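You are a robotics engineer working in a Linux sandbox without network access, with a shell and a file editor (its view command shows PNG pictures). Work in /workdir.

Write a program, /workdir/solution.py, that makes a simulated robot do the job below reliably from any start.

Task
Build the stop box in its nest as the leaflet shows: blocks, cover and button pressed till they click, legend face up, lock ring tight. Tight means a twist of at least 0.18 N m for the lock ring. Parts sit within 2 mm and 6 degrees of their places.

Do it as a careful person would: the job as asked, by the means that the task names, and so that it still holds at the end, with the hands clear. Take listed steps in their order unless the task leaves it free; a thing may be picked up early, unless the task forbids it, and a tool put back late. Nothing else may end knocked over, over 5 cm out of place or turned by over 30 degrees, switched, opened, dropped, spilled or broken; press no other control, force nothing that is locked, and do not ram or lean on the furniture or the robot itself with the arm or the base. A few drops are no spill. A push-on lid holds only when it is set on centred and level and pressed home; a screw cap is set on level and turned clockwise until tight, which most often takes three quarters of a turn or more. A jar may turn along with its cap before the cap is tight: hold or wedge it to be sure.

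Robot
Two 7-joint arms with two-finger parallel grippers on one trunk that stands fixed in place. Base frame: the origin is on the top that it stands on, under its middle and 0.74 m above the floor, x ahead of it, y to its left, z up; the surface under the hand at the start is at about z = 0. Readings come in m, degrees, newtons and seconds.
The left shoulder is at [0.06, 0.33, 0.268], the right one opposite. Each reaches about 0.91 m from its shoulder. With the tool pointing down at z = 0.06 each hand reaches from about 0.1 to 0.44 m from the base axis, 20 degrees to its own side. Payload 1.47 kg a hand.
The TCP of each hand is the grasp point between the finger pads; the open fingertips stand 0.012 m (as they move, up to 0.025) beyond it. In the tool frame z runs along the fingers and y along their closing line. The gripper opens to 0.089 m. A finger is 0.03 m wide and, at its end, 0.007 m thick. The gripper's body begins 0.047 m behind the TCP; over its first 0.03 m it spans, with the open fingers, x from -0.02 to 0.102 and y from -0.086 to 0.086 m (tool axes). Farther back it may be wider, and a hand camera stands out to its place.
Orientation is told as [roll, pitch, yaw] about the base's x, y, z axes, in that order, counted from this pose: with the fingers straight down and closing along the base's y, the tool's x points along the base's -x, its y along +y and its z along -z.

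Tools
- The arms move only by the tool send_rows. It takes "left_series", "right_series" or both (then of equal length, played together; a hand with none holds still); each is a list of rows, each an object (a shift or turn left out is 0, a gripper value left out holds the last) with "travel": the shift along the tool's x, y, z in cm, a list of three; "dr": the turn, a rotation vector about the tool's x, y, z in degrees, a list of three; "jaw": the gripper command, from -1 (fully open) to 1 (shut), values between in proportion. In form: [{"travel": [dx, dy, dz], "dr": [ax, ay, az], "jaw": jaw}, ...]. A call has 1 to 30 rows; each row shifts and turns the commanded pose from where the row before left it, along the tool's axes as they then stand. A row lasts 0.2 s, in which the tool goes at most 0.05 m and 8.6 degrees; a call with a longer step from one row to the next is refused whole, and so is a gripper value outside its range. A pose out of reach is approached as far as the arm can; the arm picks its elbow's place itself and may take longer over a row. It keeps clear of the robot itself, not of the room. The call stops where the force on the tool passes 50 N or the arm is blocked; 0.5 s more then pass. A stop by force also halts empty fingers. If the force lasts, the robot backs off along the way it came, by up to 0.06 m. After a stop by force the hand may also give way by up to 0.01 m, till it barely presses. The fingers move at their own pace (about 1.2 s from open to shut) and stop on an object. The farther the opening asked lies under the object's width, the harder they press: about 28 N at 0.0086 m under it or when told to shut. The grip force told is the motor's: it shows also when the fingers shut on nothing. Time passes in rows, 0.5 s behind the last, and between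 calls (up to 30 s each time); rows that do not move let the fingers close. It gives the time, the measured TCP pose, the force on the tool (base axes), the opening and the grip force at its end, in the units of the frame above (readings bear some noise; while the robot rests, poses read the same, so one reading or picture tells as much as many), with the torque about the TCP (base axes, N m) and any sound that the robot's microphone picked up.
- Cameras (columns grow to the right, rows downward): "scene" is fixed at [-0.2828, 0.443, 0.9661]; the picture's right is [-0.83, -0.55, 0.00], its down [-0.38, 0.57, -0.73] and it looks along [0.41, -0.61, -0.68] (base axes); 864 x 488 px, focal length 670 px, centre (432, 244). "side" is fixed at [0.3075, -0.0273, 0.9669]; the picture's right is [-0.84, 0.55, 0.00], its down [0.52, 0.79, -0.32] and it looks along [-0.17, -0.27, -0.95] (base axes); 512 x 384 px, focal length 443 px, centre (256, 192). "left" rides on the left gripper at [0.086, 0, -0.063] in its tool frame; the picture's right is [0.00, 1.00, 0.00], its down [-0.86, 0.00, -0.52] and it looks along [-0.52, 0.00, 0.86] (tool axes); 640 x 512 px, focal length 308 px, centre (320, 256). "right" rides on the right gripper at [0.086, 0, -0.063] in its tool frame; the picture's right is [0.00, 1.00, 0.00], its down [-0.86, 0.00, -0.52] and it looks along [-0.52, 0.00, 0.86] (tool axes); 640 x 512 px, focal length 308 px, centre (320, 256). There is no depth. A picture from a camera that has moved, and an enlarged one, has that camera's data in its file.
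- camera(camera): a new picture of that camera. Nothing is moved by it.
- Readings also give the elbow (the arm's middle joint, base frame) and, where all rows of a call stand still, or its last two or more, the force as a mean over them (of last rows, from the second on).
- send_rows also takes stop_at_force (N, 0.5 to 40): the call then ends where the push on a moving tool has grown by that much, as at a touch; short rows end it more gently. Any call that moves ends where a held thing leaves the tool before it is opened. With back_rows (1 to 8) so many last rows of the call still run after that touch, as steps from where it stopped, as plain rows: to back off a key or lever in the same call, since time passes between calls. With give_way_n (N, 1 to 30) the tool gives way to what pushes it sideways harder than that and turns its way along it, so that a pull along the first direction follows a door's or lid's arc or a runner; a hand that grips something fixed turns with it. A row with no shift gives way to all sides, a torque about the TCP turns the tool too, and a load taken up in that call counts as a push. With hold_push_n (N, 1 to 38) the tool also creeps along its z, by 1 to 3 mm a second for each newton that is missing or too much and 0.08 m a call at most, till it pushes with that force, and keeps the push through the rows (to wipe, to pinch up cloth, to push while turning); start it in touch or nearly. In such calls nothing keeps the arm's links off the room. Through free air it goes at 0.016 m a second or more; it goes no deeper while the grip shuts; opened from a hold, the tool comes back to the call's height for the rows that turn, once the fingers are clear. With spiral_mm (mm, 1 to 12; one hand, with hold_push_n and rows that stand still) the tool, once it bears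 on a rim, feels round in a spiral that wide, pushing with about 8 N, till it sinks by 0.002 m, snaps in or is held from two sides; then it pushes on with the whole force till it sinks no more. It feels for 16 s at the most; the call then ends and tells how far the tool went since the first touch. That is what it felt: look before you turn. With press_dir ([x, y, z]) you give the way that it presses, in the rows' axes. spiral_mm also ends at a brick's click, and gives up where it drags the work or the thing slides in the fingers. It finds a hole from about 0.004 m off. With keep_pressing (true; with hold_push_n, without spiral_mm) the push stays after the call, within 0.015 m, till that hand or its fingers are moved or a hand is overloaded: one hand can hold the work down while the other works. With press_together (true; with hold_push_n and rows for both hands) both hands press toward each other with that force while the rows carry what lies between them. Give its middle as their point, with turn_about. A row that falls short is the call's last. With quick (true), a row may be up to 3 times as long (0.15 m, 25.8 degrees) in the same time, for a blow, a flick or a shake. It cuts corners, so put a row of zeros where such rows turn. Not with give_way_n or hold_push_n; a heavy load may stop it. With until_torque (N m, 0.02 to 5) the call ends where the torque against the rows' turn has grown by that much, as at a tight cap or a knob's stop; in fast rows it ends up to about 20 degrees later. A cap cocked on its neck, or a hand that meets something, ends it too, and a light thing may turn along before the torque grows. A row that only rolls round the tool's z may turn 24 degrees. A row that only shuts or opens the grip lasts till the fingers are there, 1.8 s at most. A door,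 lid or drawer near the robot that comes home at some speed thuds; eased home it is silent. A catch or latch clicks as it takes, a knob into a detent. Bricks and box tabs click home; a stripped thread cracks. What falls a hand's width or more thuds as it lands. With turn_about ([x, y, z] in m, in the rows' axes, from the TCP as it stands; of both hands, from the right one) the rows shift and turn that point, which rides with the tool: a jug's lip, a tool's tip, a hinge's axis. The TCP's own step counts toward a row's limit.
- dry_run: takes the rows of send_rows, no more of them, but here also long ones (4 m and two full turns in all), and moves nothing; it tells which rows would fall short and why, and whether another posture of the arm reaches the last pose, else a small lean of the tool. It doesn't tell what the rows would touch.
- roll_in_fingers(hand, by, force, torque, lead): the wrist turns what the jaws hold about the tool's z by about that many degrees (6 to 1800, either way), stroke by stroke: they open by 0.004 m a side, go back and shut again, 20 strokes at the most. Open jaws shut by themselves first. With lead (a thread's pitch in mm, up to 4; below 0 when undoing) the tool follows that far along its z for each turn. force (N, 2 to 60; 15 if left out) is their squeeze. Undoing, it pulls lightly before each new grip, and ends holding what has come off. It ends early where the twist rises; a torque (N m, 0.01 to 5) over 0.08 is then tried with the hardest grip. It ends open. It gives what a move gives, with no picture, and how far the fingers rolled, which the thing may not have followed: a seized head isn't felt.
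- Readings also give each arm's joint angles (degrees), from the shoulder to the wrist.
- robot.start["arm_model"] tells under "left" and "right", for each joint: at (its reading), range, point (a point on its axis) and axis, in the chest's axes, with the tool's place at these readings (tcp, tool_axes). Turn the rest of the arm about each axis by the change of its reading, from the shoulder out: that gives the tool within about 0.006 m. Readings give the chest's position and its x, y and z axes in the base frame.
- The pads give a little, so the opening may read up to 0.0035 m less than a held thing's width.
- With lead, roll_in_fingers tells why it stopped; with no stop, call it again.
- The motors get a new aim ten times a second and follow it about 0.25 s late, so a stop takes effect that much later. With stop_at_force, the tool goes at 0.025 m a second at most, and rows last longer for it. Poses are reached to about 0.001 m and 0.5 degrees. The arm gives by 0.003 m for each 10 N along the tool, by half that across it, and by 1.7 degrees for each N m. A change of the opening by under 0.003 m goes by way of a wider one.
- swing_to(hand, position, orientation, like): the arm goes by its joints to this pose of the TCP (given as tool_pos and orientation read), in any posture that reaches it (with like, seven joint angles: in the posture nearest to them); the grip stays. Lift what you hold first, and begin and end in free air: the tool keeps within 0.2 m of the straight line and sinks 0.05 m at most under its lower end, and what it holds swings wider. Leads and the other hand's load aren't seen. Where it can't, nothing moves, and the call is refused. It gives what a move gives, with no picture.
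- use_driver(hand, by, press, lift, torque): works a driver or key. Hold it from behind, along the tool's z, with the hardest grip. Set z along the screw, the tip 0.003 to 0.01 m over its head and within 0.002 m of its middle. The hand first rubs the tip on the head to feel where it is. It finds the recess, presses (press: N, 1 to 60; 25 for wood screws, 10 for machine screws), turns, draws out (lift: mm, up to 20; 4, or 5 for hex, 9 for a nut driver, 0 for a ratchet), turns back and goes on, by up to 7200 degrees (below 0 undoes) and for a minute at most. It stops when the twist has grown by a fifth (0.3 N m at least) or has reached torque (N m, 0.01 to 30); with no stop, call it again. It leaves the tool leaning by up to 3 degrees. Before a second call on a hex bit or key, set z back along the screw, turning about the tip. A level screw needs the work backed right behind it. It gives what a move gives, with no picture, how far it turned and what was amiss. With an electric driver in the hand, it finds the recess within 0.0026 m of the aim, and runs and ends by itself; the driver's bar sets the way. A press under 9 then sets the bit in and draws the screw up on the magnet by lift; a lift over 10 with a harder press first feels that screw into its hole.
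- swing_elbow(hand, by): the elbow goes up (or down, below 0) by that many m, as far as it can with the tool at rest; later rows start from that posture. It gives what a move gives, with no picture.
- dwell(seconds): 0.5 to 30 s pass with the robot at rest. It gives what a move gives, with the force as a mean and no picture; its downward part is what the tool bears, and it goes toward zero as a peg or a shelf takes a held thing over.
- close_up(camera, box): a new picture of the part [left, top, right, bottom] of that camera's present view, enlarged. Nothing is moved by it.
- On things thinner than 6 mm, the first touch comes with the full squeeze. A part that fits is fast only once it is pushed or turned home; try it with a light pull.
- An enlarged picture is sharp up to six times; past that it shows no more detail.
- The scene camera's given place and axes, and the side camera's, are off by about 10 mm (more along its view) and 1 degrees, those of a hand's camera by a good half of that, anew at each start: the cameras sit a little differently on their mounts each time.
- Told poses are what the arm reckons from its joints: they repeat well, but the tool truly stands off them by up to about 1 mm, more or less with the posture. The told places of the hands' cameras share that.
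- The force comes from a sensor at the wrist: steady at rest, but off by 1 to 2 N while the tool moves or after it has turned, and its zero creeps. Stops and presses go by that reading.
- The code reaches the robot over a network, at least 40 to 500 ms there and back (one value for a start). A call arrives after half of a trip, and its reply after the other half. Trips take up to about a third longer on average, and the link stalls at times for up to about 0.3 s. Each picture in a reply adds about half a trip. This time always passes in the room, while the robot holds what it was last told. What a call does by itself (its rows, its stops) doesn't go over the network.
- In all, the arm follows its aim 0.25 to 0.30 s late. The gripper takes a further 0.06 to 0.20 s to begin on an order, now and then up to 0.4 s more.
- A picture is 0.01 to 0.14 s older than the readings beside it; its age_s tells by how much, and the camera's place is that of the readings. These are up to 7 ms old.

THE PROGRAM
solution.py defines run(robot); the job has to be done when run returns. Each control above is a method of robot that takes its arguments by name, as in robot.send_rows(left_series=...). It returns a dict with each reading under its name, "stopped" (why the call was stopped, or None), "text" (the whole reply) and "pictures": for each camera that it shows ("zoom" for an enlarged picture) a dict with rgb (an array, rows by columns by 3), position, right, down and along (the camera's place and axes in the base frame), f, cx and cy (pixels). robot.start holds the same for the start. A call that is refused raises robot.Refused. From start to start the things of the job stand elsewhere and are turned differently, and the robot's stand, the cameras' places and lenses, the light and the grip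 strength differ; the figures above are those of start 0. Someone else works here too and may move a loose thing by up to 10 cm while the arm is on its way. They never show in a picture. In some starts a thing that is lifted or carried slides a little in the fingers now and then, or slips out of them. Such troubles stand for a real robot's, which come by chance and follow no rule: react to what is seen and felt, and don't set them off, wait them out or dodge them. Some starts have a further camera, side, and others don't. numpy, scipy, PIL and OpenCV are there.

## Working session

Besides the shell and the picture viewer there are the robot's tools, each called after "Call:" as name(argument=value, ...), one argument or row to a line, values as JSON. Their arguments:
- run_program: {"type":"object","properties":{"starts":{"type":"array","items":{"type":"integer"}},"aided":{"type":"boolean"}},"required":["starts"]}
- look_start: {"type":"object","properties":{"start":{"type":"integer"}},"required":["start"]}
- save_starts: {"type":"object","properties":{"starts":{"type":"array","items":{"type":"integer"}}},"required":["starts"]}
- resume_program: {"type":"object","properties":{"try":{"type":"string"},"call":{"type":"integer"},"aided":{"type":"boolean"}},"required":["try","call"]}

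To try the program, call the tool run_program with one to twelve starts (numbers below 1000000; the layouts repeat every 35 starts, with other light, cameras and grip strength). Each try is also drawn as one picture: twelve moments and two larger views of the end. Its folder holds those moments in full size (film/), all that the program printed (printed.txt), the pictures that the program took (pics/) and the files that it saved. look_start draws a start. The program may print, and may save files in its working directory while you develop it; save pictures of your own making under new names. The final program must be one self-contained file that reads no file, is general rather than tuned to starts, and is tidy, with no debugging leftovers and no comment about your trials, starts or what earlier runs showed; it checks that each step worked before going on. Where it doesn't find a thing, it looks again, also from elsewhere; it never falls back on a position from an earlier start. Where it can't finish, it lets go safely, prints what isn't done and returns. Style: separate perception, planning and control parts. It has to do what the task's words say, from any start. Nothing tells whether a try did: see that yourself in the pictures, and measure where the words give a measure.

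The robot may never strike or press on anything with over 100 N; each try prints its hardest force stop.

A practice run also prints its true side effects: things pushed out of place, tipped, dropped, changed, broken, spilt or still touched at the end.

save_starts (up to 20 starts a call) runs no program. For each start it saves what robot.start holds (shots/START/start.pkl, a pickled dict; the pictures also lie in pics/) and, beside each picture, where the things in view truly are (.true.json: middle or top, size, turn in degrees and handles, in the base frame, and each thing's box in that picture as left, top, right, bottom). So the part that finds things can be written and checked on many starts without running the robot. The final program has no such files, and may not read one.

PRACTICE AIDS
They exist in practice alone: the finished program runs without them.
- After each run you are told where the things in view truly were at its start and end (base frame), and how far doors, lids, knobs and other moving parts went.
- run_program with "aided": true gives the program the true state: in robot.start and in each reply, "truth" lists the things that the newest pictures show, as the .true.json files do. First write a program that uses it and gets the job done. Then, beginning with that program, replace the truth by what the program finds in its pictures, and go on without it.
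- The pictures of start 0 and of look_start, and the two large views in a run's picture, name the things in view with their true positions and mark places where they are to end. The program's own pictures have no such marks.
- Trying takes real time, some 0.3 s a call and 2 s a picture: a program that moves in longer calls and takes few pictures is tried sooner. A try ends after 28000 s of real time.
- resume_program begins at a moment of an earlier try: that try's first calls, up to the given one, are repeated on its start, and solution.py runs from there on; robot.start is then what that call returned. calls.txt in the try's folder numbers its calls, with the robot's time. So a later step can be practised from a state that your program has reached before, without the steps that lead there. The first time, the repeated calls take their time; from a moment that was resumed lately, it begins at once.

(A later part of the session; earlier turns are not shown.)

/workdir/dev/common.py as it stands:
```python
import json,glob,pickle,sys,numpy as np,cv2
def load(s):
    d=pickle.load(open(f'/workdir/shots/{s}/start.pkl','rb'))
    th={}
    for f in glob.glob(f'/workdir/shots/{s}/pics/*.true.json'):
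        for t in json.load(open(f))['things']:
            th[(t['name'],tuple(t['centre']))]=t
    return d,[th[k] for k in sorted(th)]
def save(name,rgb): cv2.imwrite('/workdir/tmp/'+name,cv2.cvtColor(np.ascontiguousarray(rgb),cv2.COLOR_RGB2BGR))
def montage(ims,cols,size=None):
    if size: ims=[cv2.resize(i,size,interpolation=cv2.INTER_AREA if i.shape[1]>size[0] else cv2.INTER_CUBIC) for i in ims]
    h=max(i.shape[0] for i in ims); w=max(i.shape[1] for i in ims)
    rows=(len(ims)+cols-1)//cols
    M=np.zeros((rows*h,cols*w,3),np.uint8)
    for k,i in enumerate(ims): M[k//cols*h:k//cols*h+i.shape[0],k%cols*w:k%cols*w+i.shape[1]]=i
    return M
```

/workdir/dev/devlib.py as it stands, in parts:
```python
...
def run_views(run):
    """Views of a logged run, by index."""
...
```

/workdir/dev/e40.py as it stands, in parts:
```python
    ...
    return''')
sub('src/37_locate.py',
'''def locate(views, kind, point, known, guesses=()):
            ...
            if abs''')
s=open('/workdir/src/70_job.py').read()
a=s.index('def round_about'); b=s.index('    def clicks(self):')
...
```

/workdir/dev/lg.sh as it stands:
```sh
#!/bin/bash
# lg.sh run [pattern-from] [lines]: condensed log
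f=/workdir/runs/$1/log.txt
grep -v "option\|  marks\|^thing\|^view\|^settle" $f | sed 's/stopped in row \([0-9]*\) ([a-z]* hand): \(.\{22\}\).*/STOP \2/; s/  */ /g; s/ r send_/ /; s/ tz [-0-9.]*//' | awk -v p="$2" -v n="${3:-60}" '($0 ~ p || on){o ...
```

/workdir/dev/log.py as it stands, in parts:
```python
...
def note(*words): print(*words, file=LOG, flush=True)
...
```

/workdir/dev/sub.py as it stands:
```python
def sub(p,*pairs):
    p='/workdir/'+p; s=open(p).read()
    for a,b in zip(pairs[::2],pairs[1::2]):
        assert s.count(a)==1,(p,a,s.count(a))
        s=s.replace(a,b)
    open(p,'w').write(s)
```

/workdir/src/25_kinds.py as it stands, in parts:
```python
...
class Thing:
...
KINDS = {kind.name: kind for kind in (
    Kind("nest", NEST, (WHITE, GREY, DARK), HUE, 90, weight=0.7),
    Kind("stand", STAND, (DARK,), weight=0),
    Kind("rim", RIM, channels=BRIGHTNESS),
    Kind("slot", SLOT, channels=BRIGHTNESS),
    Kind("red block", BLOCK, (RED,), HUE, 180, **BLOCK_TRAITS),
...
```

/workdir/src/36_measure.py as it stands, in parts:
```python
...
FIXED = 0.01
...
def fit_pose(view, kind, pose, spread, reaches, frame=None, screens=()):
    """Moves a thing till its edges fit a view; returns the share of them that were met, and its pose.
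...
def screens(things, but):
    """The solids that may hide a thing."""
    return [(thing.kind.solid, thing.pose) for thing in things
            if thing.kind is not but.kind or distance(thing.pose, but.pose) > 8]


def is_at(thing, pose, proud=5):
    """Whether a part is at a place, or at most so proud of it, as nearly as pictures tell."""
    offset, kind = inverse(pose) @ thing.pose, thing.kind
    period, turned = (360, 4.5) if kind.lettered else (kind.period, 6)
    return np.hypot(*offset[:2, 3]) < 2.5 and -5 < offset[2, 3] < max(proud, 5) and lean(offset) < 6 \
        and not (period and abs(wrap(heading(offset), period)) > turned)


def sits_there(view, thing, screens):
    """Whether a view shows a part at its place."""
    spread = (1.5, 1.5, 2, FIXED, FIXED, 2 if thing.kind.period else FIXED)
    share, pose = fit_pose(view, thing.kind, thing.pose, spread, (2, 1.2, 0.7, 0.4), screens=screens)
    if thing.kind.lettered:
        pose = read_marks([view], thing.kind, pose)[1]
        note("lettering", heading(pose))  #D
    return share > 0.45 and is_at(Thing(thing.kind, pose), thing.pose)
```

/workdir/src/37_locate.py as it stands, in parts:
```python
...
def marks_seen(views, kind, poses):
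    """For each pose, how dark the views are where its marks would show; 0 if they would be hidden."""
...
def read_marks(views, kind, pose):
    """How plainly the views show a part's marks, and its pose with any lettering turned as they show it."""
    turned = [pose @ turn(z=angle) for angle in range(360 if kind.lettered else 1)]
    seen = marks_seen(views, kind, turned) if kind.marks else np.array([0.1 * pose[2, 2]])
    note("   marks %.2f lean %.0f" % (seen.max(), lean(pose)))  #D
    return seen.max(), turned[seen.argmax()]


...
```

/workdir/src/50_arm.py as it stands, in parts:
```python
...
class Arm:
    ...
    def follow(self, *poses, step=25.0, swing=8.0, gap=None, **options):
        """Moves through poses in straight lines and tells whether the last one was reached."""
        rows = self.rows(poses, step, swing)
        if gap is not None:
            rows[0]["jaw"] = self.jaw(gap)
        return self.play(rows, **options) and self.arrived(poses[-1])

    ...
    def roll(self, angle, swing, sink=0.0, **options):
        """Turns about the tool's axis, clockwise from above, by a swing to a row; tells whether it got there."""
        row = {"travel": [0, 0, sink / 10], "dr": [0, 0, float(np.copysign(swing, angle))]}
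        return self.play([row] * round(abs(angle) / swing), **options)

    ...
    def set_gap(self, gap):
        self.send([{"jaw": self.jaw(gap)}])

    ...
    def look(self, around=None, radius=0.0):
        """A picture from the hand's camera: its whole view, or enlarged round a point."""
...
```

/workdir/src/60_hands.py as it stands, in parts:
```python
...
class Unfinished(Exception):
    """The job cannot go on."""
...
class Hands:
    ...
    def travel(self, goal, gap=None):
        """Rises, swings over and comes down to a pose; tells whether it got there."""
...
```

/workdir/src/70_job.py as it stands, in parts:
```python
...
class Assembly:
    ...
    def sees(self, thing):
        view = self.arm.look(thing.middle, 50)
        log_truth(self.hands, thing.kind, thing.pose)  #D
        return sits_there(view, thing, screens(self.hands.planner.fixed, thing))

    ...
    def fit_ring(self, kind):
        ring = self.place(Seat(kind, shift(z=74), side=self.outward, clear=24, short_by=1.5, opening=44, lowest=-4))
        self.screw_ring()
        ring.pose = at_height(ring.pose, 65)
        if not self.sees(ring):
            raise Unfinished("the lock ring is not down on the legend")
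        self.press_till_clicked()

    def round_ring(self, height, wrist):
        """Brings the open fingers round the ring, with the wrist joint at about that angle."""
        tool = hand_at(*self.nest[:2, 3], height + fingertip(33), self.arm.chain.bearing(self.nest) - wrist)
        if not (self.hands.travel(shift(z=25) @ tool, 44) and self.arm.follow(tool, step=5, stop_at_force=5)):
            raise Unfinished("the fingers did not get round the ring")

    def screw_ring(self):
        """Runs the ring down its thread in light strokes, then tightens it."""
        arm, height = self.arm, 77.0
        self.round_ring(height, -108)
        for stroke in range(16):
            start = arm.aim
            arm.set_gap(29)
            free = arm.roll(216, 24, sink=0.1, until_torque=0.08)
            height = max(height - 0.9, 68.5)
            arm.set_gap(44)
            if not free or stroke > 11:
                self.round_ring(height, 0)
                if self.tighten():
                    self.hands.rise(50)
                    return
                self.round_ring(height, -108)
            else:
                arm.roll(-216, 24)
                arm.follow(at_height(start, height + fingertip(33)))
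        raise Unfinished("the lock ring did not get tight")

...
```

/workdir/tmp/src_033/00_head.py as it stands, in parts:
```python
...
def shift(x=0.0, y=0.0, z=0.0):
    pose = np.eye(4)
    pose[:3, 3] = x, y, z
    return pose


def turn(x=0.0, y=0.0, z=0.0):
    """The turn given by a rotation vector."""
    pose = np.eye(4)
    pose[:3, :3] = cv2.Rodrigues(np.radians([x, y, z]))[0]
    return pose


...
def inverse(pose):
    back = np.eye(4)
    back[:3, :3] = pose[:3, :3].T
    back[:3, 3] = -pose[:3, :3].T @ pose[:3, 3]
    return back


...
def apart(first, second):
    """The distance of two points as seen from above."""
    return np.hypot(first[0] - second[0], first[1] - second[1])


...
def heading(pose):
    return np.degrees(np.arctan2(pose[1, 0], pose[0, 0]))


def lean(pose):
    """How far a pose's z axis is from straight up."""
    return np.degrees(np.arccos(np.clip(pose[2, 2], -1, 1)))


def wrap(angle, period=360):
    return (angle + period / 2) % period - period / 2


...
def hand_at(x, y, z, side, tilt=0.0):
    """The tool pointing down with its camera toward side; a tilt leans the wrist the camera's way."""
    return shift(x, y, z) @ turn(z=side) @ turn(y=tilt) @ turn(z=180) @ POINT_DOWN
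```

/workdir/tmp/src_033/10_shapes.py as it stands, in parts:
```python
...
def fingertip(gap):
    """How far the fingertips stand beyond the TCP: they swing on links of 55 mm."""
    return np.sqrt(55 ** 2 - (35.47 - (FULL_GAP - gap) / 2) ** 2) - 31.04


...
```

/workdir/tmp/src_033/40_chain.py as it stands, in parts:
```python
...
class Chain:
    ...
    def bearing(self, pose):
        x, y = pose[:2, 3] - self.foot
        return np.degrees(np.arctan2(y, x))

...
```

View /workdir/tmp/o.png

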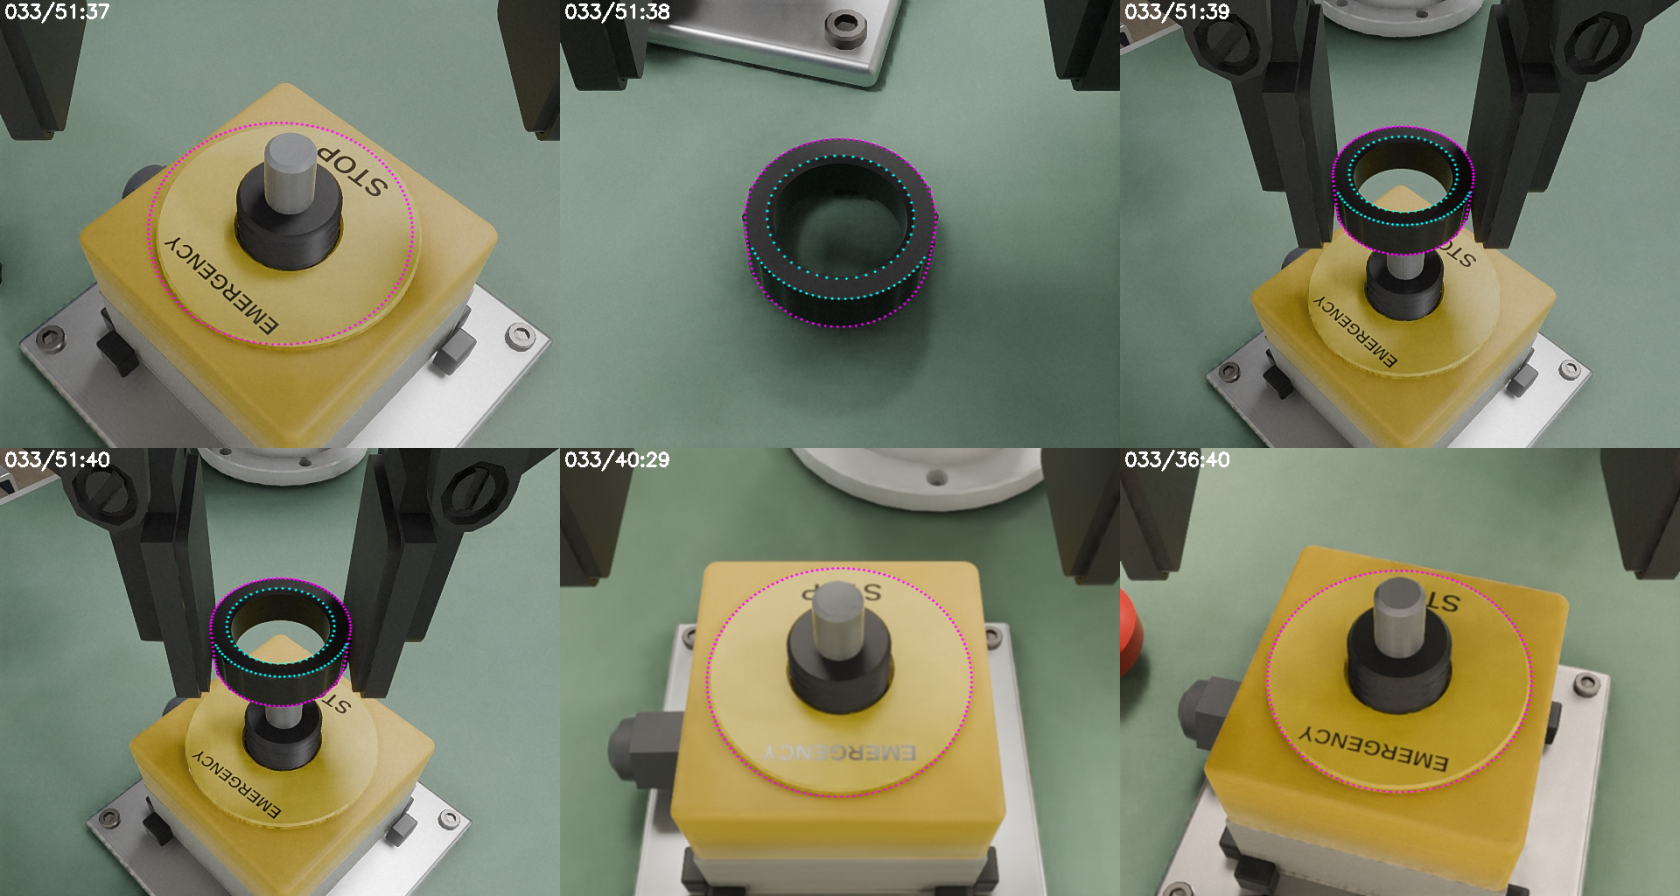

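```bash
cd /workdir/dev; cat > y3.py <<'EOF'
from devlib import *
import re
k=KINDS['legend']
for run in sorted(os.path.basename(p) for p in glob.glob('/workdir/runs/03[03]_*')):
    V,get=run_views(run); out=run; T=None
    for i,x in enumerate(V):
        for n,P in x.get('items',[]):
            if n=='legend' and abs(P[2,3]-62)<1: T=P
            if T is not None and apart(P[:3,3],T[:3,3])<10:
                v=get(i); sh,Q=fit_pose(v,k,T,(1.5,1.5,.5,FIXED,FIXED,FIXED),(3,2,1.2,.7,.4),screens=[(KINDS[n].solid,P)] if n!='legend' else ()); m,Q=read_marks([v],k,Q)
                out+=' | %s%.0f: %.0f (%.2f)'%(n[0],P[2,3],heading(Q),m)
    print(out)
EOF
OMP_NUM_THREADS=1 python3 y3.py; ./lg.sh 033_start51 "^STEP ring" 200 | tail -n +60 | head -90; grep -h "^tighten" ../runs/033*/log.txt
```

```text
030_start0 | l62: -90 (0.28) | r98: -90 (0.14) | r74: -91 (0.29) | r65: -89 (0.32) | b104: -91 (0.11) | b79: -88 (0.15) | b79: -88 (0.14)
030_start11 | l62: -89 (0.34) | r94: -89 (0.23) | r74: -89 (0.30) | r65: -89 (0.32) | b100: -89 (0.22) | b79: -90 (0.21) | b79: -89 (0.20)
030_start14 | l62: -89 (0.52) | r98: -89 (0.47) | r74: -89 (0.44) | r65: -90 (0.36) | b103: -88 (0.44) | b79: -88 (0.21) | b79: -87 (0.21)
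030_start23 | l62: -88 (0.31) | r98: -89 (0.20) | r74: -88 (0.31) | r65: -90 (0.35) | b104: -90 (0.24) | b79: -89 (0.18) | b79: -89 (0.19)
030_start3
030_start30 | l62: -87 (0.00) | r98: -89 (0.22) | r74: -89 (0.29) | r65: -89 (0.34) | b105: -88 (0.26) | b104: -88 (0.27) | b79: -90 (0.20) | b79: -90 (0.19)
033_start36 | l62: -87 (0.32) | r98: -87 (0.15) | r74: -87 (0.32) | r65: -89 (0.26) | b104: -91 (0.24) | b79: -88 (0.16) | b79: -89 (0.15)
033_start38 | l62: -89 (0.52) | r99: -91 (0.44) | r96: 176 (-0.18) | r98: -168 (-0.17) | r99: 131 (-0.27) | r74: -39 (-0.16)
033_start40 | l62: -91 (-0.13) | r98: -90 (0.11) | r74: -92 (0.25) | r65: -90 (0.29) | b104: -91 (0.05) | b79: -93 (0.12) | b79: -91 (0.11)
033_start46 | l62: -88 (0.29) | r98: -91 (0.14) | r74: -88 (0.27) | r65: -94 (0.24) | b105: -91 (0.19) | b79: -88 (0.14) | b79: -88 (0.15)
033_start49
033_start50 | l62: -89 (0.49) | r99: -89 (0.41) | r74: -89 (0.42) | r65: -88 (0.33) | b105: -87 (0.39) | b79: -91 (0.21) | b79: -91 (0.20)
033_start51 | l62: -89 (0.49) | r98: -89 (0.41) | r97: -82 (0.37) | r74: -80 (0.40) | r72: -81 (0.20) | r65: -82 (-0.14) | b105: -80 (0.36) | b104: -81 (0.36) | b79: -83 (0.21) | b79: -83 (0.20)
033_start54 | l62: -88 (0.33) | r98: -88 (0.21) | r74: -88 (0.33) | r65: -89 (0.29) | b105: -89 (0.30) | b79: -88 (0.18) | b79: -89 (0.18)
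033_start58 | l62: -88 (0.31) | r95: -89 (0.22) | r74: -89 (0.31) | r65: -93 (0.31) | b105: -89 (0.32) | b79: -89 (0.20) | b79: -89 (0.21)
033_start62 | l62: -90 (0.46) | r99: -91 (0.43) | r74: -91 (0.42) | r65: -90 (0.34) | b104: -91 (0.40) | b79: -87 (0.21) | b79: -92 (0.21)
033_start66 | l62: -89 (0.50) | r99: -89 (0.43) | r74: -89 (0.44) | r65: -90 (0.29) | b105: -89 (0.39) | b79: -91 (0.20) | b79: -91 (0.19)
033_start68 | l62: -88 (0.27) | r98: -90 (0.10) | r74: -88 (0.30) | r65: -88 (0.23) | b105: -91 (0.19) | b79: -88 (0.13) | b79: -92 (0.05)
 719.6  1 [ 283.3 -117.1 101.6 44.9] F [0.1 0.1 0.1] gap 43.9 0.1 J [-19 1 160 -1]
 720.9  3 [ 283.5 -117.1 136.1 44.8] F [ 0. 0.1 -0.4] gap 43.9 0.0 J [-25 1 157 -1]
fit ring [ 0.38 2.59 0.49 -0. 0. 0. ] 0.94
MISHAP the ring is not seen on its seat
LEAD ring [ 283.75 -116.3 79.01]
 722.3  1 [ 283.9 -116.5 151. 44.9] F [ 0. -0.2 0.2] gap 43.9 0.0 J [-26 1 156 -1]
 723.9  1 [ 283.9 -116.7 150.7 44.8] F [-0.3 0.2 -0.1] gap 88.4 0.1 J [-26 1 156 -1]
 727.6 r swing 0 [ 283.8 -103.9 168.3 -90.1] F [-0.1 -0.2 0.1] gap 88.4 0.0 J [-21 3 147 141]
 731.1 r swing 0 [ 273.2 -122.2 168.2 30. ] F [-0.3 0.1 0.2] gap 88.4 0.1 J [-38 1 162 17]
 734.9 r swing 0 [ 295. -122.1 168.9 149.8] F [-0.2 0.5 -0.1] gap 88.4 0.0 J [ -24 -1 150 -118]
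locate ring 1.28 flat 0.16 [ 283. -114.8 76.78] lean 1.2 0.0
 739.0  1 [ 294.9 -122.2 168.7 149.8] F [0. 0.3 0.1] gap 43.6 0.0 J [ -24 -1 150 -118]
 740.1 r swing 0 [ 284. -116.1 150.7 151.4] F [-0.2 0.3 0.2] gap 43.6 0.1 J [ -26 0 155 -108]
 741.1  1 [ 283.2 -116. 125.4 151.5] F [-0.4 0.2 0. ] gap 43.6 0.0 J [ -22 0 157 -108]
 742.7  5 [ 283.3 -116.3 100.4 151.5] F [-0.1 0.2 -0.2] gap 43.6 0.1 J [ -18 0 159 -108]
 744.0  1 [ 284.2 -115.8 100.9 151.5] F [1.1 1.4 0.4] gap 32.7 10.8 J [ -19 0 159 -108]
 747.6  9 [ 283.6 -115.4 100.7 -64.4] F [-2.5 1.7 3.1] gap 32.7 10.6 J [-22 37 158 93]
 749.1  1 [ 283.4 -115.4 100.6 -64.6] F [-0.1 -0.4 0.1] gap 44.6 0.1 J [-22 37 158 93]
 751.5  9 [ 283.7 -116.5 99.5 151.7] F [-0.1 -0.2 0.1] gap 44.6 0.0 J [ -19 0 160 -108]
 752.4  1 [ 283.9 -116.3 99.7 151.4] F [-0.1 -0.3 0.2] gap 44.6 0.1 J [ -19 0 159 -108]
 754.2  1 [ 284. -116. 99.7 151.9] F [-0.1 0.6 0. ] gap 32.7 10.6 J [ -19 0 159 -108]
 758.2  9 [ 283.7 -115.1 99.8 -64.4] F [-1.1 1. 1.6] gap 32.7 11.1 J [-22 37 158 93]
 759.5  1 [ 284.4 -116.3 98.6 -64.4] F [ 0.6 -0.4 -0.4] gap 44.6 0.1 J [-22 37 158 93]
 762.0  9 [ 284. -116.3 98.6 151.9] F [0.3 0.2 0.2] gap 44.6 0.1 J [ -18 -1 160 -108]
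 762.8  1 [ 284. -116.1 98.5 151.7] F [ 0.3 0.1 -0.1] gap 44.6 0.1 J [ -18 0 160 -108]
 764.6  1 [ 284.2 -115.8 98.6 151.7] F [0.3 0.6 0.1] gap 32.7 10.4 J [ -18 0 159 -108]
 767.4  9 [ 283.7 -115.3 98.5 -64.7] F [-1.6 1.7 1.6] gap 32.7 10.3 J [-22 36 159 94]
 768.7  1 [ 283.5 -116.6 97.5 -64.2] F [ 0.4 -0.3 -0.1] gap 43.9 0.0 J [-22 36 159 93]
 771.1  9 [ 283.4 -116.4 97.7 151.8] F [ 0. -0.1 0.1] gap 43.9 0.0 J [ -18 -1 160 -108]
 772.0  1 [ 283.5 -116.3 97.9 151.5] F [-0.2 -0.1 0. ] gap 43.9 0.1 J [ -18 -1 160 -108]
 773.8  1 [ 283.7 -115.4 98.1 151.5] F [ 0. 1.2 -0.1] gap 32.7 10.6 J [ -18 -1 159 -107]
 777.8  9 [ 283.4 -115.2 97.6 -64.7] F [-3.2 3.2 2.9] gap 32.7 10.5 J [-22 36 159 94]
 779.3  1 [ 283.4 -115.2 97.6 -65. ] F [0.1 0. 0.2] gap 44.6 0.0 J [-22 36 159 94]
 781.8  9 [ 283.4 -116.5 97. 151.8] F [ 0.4 0.3 -0.2] gap 44.6 0.1 J [ -18 -1 160 -108]
 782.6  1 [ 283.5 -116.7 97. 151.5] F [0.1 0.4 0.1] gap 44.6 0.0 J [ -18 -1 160 -107]
 784.4  1 [ 284.1 -115.6 97.1 151.5] F [0.4 1.9 0. ] gap 32.7 11.0 J [ -18 -1 159 -107]
 788.5  9 [ 283.6 -115.5 96.9 -64.5] F [-3.3 3.1 2.7] gap 32.7 10.3 J [-21 36 159 94]
 790.1  1 [ 283.6 -115.5 96.9 -64.7] F [ 0.1 -0.5 -0.1] gap 43.9 0.1 J [-21 35 159 94]
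 792.6  9 [ 283.4 -115.6 95.6 151.8] F [ 0.1 -0.1 0. ] gap 43.9 0.1 J [ -18 -1 160 -107]
 793.6  1 [ 283.5 -115.4 95.7 151.5] F [ 0.1 -0.2 -0.2] gap 43.9 0.1 J [ -18 -1 160 -107]
 795.4  1 [ 283.5 -115.7 96. 151.5] F [1. 2.2 0. ] gap 32.7 10.5 J [ -18 -1 160 -107]
 798.3  9 [ 282.9 -115.2 95.4 -64.6] F [-1.3 1.8 2. ] gap 32.7 11.2 J [-21 36 159 94]
 799.5  1 [ 283.8 -116. 95.1 -64.4] F [ 0.5 -0.4 0. ] gap 44.6 0.0 J [-21 36 159 94]
 802.0  9 [ 283.4 -115.8 95.3 151.8] F [0.2 0. 0. ] gap 44.6 0.1 J [ -18 -1 160 -107]
 802.9  1 [ 283.5 -115.7 95.3 151.5] F [0.1 0.1 0.3] gap 44.6 0.0 J [ -18 -1 160 -107]
 804.6  1 [ 283.5 -115.9 95.6 151.5] F [1. 2. 0.4] gap 32.7 10.4 J [ -18 -1 160 -107]
 807.5  9 [ 283.2 -115.1 95.2 -64.5] F [-2.6 2.4 1.9] gap 32.7 10.3 J [-21 35 159 94]
 809.1  1 [ 283.4 -115.3 94.9 -64.6] F [ 0. -0.3 -0.1] gap 44.6 0.0 J [-21 35 159 94]
 811.6  9 [ 283.7 -115.3 94.2 151.9] F [-0.1 0.3 0.1] gap 44.6 0.1 J [ -18 -1 160 -107]
 812.5  1 [ 283.5 -115.8 94.1 151.6] F [0.2 0.1 0. ] gap 44.6 0.0 J [ -18 -1 160 -107]
 814.2  1 [ 283.9 -116.3 94.3 151.6] F [1. 2.2 0.1] gap 32.7 11.1 J [ -18 -1 160 -107]
 817.1  9 [ 283.6 -114.9 94. -64.4] F [-3.8 2.3 2.8] gap 32.7 10.6 J [-21 35 159 94]
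 818.8  1 [ 283.4 -114.8 93.9 -64.6] F [ 0. -0.2 -0.3] gap 43.9 0.0 J [-21 35 159 94]
 821.2  9 [ 283.5 -116.2 93.2 151.9] F [ 0.1 -0.3 0. ] gap 43.9 0.1 J [ -17 -1 160 -107]
 822.0  1 [ 283.7 -116. 93.3 151.6] F [-0.3 -0.1 0. ] gap 43.9 0.0 J [ -17 -1 160 -107]
 823.8  1 [ 284. -115.7 93.5 151.5] F [0. 0.5 0.1] gap 32.7 10.6 J [ -17 -1 159 -107]
 827.9  9 [ 283.3 -115.2 93.2 -64.6] F [-2.5 2.1 1.6] gap 32.7 11.1 J [-21 35 159 95]
 829.1  1 [ 283.8 -116.6 92. -64.1] F [ 0.3 -0.1 -0.1] gap 43.9 0.0 J [-21 35 159 94]
 831.6  9 [ 283.9 -116. 92.8 151.8] F [0.2 0.1 0.1] gap 44.6 0.0 J [ -17 -1 160 -108]
 832.5  1 [ 283.8 -116.2 92.7 151.5] F [0.1 0.2 0.2] gap 43.9 0.1 J [ -17 -1 160 -107]
 834.2  1 [ 284.2 -115.6 92.7 151.5] F [0.1 1.1 2.5] gap 32.7 10.8 J [ -17 -1 160 -107]
 838.0  9 [ 283.2 -115.2 92. -64.5] F [-2.9 2.8 2.8] gap 32.7 10.9 J [-20 35 159 95]
 839.7  1 [ 283.1 -115.1 91.9 -64.6] F [ 0.4 -0.3 0. ] gap 44.6 0.0 J [-20 36 159 95]
 842.1  9 [ 283.4 -116.2 91.2 151.9] F [ 0. -0.1 -0.1] gap 44.6 0.0 J [ -17 -1 160 -108]
 843.0  1 [ 283.8 -116.1 92.4 151.6] F [-0.2 -0.1 0. ] gap 44.6 0.0 J [ -17 -1 160 -107]
 844.8  1 [ 284.1 -115.6 92.5 151.6] F [-0.3 0.3 2.7] gap 32.7 10.4 J [ -17 -1 160 -107]
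 845.7  9 [ 284.2 -116.3 92.3 144.7] F [ 1.6 -0.7 0.2] gap 32.7 10.3 J [ -17 0 160 -101] STOP the torque grew by the
 847.0  1 [ 284.1 -116.4 92.3 144.6] F [0.2 0. 0. ] gap 44.6 0.0 J [ -17 0 160 -101]
 848.3  3 [ 283.5 -116.5 150.5 144.6] F [-0.1 -0.4 -0.5] gap 44.6 0.1 J [ -26 0 156 -101]
 851.1 r swing 0 [ 283.9 -116. 150.4 43.8] F [ 0.3 -0.6 -0.1] gap 44.6 0.0 J [-26 2 155 -1]
 852.3  2 [ 283.9 -116.7 117.1 43.8] F [-0.1 -0.7 -0.1] gap 44.6 0.2 J [-21 2 158 -1]
 853.9  5 [ 283.5 -116.3 92.3 43.8] F [0.1 0.1 0. ] gap 44.6 0.1 J [-17 2 160 -1]
 855.2  1 [ 283.1 -115.6 92.9 43.9] F [-2.1 2.2 1.2] gap 32.7 27.5 J [-18 2 160 -1]
 859.4  30 [ 283.4 -115.5 93.1 29.8] F [-0.3 0.4 0.2] gap 32.7 27.7 J [-17 5 160 12] STOP the torque grew by the
 860.3  1 [ 283.1 -115.2 93.1 28.9] F [-1.2 1. 0. ] gap 32.7 27.9 J [-17 5 160 13]
 861.2  1 [ 283.2 -115.1 93.1 27.1] F [-0.3 0.7 0.2] gap 32.7 27.9 J [-17 5 160 14]
 862.0  1 [ 283.2 -115.1 93.1 26. ] F [-0.4 -0.2 0. ] gap 32.7 27.3 J [-17 5 160 16]
 862.9  1 [ 283.6 -114.8 93.2 24.4] F [-2. 1.7 0.2] gap 32.7 27.4 J [-17 6 160 17]
 863.7  1 [ 283.3 -115. 93.2 23. ] F [-1. 0.6 0.5] gap 32.7 28.4 J [-17 6 160 18]
 864.6  1 [ 283.3 -114.8 93.2 21.4] F [-0.2 0.2 0.1] gap 32.7 28.0 J [-17 6 160 20]
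 865.9  1 [ 283.3 -114.9 93.1 20.8] F [-0.4 -0.2 0.1] gap 43.6 0.1 J [-17 6 160 20]
tighten 0.0 0.28 0.0
 867.3  4 [ 283.5 -115.8 143.2 20.8] F [0. 0. 0.2] gap 43.6 0.0 J [-25 6 156 20]
fit ring [ 1.54 0.87 0.63 -0. 0. 0. ] 0.98
STEP button
GRASP button right [ 58.81 -200.05 -0. 0. ] lean 0 tool [ 62.51 -193.64 29.32 60. ] tilt 31 39.6 55.6 False cost 10
 872.2  1 [ 283.4 -115.2 150.2 20.8] F [-0.1 0.3 0. ] gap 43.6 0.1 J [-26 6 155 20]
 873.3  1 [ 283.5 -115.1 150.3 20.8] F [-0.1 -0.2 -0.1] gap 55.4 0.0 J [-26 6 155 20]
 874.8 r swing 0 [ 62.7 -193.5 150.4 60.1] F [ 0.2 0. -0.1] gap 55.4 0.1 J [-38 2 162 12]
 876.2  3 [ 62.1 -194. 83.9 60. ] F [ 0. -0.5 -0.1] gap 55.4 0.0 J [-26 3 168 9]
tighten 0.01 0.27 -0.01
tighten 0.01 0.27 0.0
tighten 0.0 0.26 0.0
tighten -0.01 0.26 0.01
tighten 0.0 0.28 0.0
tighten -0.02 0.27 0.02
tighten 0.0 0.29 0.0
tighten 0.01 0.27 -0.01
tighten 0.0 0.28 0.0
tighten -0.01 0.25 0.0
```

```bash
cd /workdir/dev; cat > y4.py <<'EOF'
from devlib import *
k=KINDS['legend']; R={}
A=np.arange(-20,20.1,1)
for run in sorted(os.path.basename(p) for p in glob.glob('/workdir/runs/03[03]_*')):
    if run[-2:] in('51','38'): continue
    V,get=run_views(run); T=None
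    for i,x in enumerate(V):
        for n,P in x.get('items',[]):
            if n=='legend' and abs(P[2,3]-62)<1: T=P
            if T is not None and (n=='legend' or n=='ring' and abs(P[2,3]-74)<1):
                v=get(i); sh,Q=fit_pose(v,k,T,(1.5,1.5,.5,FIXED,FIXED,FIXED),(3,2,1.2,.7,.4),screens=[(KINDS[n].solid,P)] if n!='legend' else ())
                m=marks_seen([v],k,[Q@turn(z=a) for a in A])
                for s in (0.01,1,2,3,4):
                    R.setdefault(s,[]).append(heading(Q)+A[ndimage.gaussian_filter1d(m,s,mode='nearest').argmax()])
for s,r in R.items(): print(s,np.mean(r),np.std(r),np.min(r),np.max(r))
EOF
OMP_NUM_THREADS=1 python3 y4.py
```

```text
0.01 -88.86270693336022 1.3228193141495166 -92.15290514895322 -86.82361603442241
1 -88.93413550478878 1.055545269042566 -92.15290514895322 -87.10063965670963
2 -88.96984979050308 0.6779783388362014 -91.15290514895322 -87.89049132459475
3 -89.18413550478878 0.6725688331236901 -90.31137261193305 -87.89049132459475
4 -89.25556407621737 0.6524822141675185 -90.31137261193305 -87.89049132459475
```

```bash
cd /workdir/dev && PYTHONPATH=.:$PYTHONPATH python3 - <<'EOF'
from sub import sub
sub('src/37_locate.py',
'''    seen = marks_seen(views, kind, turned) if kind.marks else np.array([0.1 * pose[2, 2]])
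''','''    seen = marks_seen(views, kind, turned) if kind.marks else np.array([0.1 * pose[2, 2]])
    best = ndimage.gaussian_filter1d(seen, 3, mode="wrap").argmax()
''','''    return seen.max(), turned[seen.argmax()]''','''    return seen.max(), turned[best]''')
s=open('/workdir/src/36_measure.py').read()
a=s.index('def is_at(')
s=s[:a]+'''def is_at(thing, pose, proud=5):
    """Whether a part is at a place, or at most so proud of it, as nearly as pictures tell."""
    offset, period = inverse(pose) @ thing.pose, thing.kind.period
    return np.hypot(*offset[:2, 3]) < 2.5 and -5 < offset[2, 3] < max(proud, 5) and lean(offset) < 6 \\
        and not (period and abs(wrap(heading(offset), period)) > 6)


def fit_on_seat(view, thing, things):
    spread = (1.5, 1.5, 2, FIXED, FIXED, 2 if thing.kind.period else FIXED)
    return fit_pose(view, thing.kind, thing.pose, spread, (2, 1.2, 0.7, 0.4), screens=screens(things, thing))


def sits_there(view, thing, things):
    """Whether a view shows a part at its place among other things, with any lettering on top."""
    share, pose = fit_on_seat(view, thing, things)
    blank = thing.kind.lettered and read_marks([view], thing.kind, pose)[0] < -0.22
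    return share > 0.45 and not blank and is_at(Thing(thing.kind, pose), thing.pose)


def lettering_turn(view, thing, things):
    """How far a seated part's lettering is turned from where it should be; None if the view does not show it."""
    seen, pose = read_marks([view], thing.kind, fit_on_seat(view, thing, things)[1])
    note("lettering", seen, heading(pose))  #D
    return heading(inverse(thing.pose) @ pose) if seen > 0.1 else None


'''
open('/workdir/src/36_measure.py','w').write(s)
sub('src/70_job.py',
'''        return sits_there(view, thing, screens(self.hands.planner.fixed, thing))''','''        return sits_there(view, thing, self.hands.planner.fixed)''',
'''        self.screw_ring()
''','''        self.square_legend()
        self.screw_ring()
''',
'''    def round_ring(self, height, wrist):
        """Brings the open fingers round the ring, with the wrist joint at about that angle."""
        tool = hand_at(*self.nest[:2, 3], height + fingertip(33), self.arm.chain.bearing(self.nest) - wrist)
        if not (self.hands.travel(shift(z=25) @ tool, 44) and self.arm.follow(tool, step=5, stop_at_force=5)):
            raise Unfinished("the fingers did not get round the ring")
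''','''    def over_box(self, height, wrist, gap):
        """Brings the hand over the middle of the box, with the wrist joint at about that angle."""
        tool = hand_at(*self.nest[:2, 3], height, self.arm.chain.bearing(self.nest) - wrist)
        if not self.hands.travel(tool, gap):
            raise Unfinished("the hand did not get over the box")

    def reach_round(self, width, tips, wrist):
        """Brings the open fingers round a part on the cover, with their tips at that height once they grip it."""
        self.over_box(tips + fingertip(width) + 25, wrist, width + 11)
        if not self.arm.follow(shift(z=-25) @ self.arm.aim, step=5, stop_at_force=5):
            raise Unfinished("the fingers did not get round a part on the cover")

    def square_legend(self):
        """Turns the legend back if it is askew; it is loose until the ring is tight."""
        arm, things = self.arm, self.hands.planner.fixed
        legend = next(thing for thing in things if thing.kind.lettered)
        for wrist in (0, 50, -50, 100):
            self.over_box(145, wrist, 69)
            askew = lettering_turn(arm.look(legend.middle, 42), legend, things)
            if askew is not None:
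                if abs(askew) < 3.5:
                    return
                self.reach_round(58, 63, -askew / 2)
                arm.set_gap(54)
                arm.roll(askew, abs(askew) / np.ceil(abs(askew) / 8))
                arm.set_gap(69)
''',
'''        self.round_ring(height, -108)
        for''','''        self.reach_round(33, height, -108)
        for''',
'''                self.round_ring(height, 0)''','''                self.reach_round(33, height, 0)''',
'''                self.round_ring(height, -108)
''','''                self.reach_round(33, height, -108)
''')
EOF
./build.sh; sed -n '/def fit_legend/,/def tighten/p' ../src/70_job.py
```

```text
    def fit_legend(self, kind):
        self.place(Seat(kind, shift(z=62), side=None, clear=34, short_by=6, opening=70))

    def fit_ring(self, kind):
        ring = self.place(Seat(kind, shift(z=74), side=self.outward, clear=24, short_by=1.5, opening=44, lowest=-4))
        self.square_legend()
        self.screw_ring()
        ring.pose = at_height(ring.pose, 65)
        if not self.sees(ring):
            raise Unfinished("the lock ring is not down on the legend")
        self.press_till_clicked()

    def over_box(self, height, wrist, gap):
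        """Brings the hand over the middle of the box, with the wrist joint at about that angle."""
        tool = hand_at(*self.nest[:2, 3], height, self.arm.chain.bearing(self.nest) - wrist)
        if not self.hands.travel(tool, gap):
            raise Unfinished("the hand did not get over the box")

    def reach_round(self, width, tips, wrist):
        """Brings the open fingers round a part on the cover, with their tips at that height once they grip it."""
        self.over_box(tips + fingertip(width) + 25, wrist, width + 11)
        if not self.arm.follow(shift(z=-25) @ self.arm.aim, step=5, stop_at_force=5):
            raise Unfinished("the fingers did not get round a part on the cover")

    def square_legend(self):
        """Turns the legend back if it is askew; it is loose until the ring is tight."""
        arm, things = self.arm, self.hands.planner.fixed
        legend = next(thing for thing in things if thing.kind.lettered)
        for wrist in (0, 50, -50, 100):
            self.over_box(145, wrist, 69)
            askew = lettering_turn(arm.look(legend.middle, 42), legend, things)
            if askew is not None:
                if abs(askew) < 3.5:
                    return
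                self.reach_round(58, 63, -askew / 2)
                arm.set_gap(54)
                arm.roll(askew, abs(askew) / np.ceil(abs(askew) / 8))
                arm.set_gap(69)

    def screw_ring(self):
        """Runs the ring down its thread in light strokes, then tightens it."""
        arm, height = self.arm, 77.0
        self.reach_round(33, height, -108)
        for stroke in range(16):
            start = arm.aim
            arm.set_gap(29)
            free = arm.roll(216, 24, sink=0.1, until_torque=0.08)
            height = max(height - 0.9, 68.5)
            arm.set_gap(44)
            if not free or stroke > 11:
                self.reach_round(33, height, 0)
                if self.tighten():
                    self.hands.rise(50)
                    return
                self.reach_round(33, height, -108)
            else:
                arm.roll(-216, 24)
                arm.follow(at_height(start, height + fingertip(33)))
        raise Unfinished("the lock ring did not get tight")

    def tighten(self):
```

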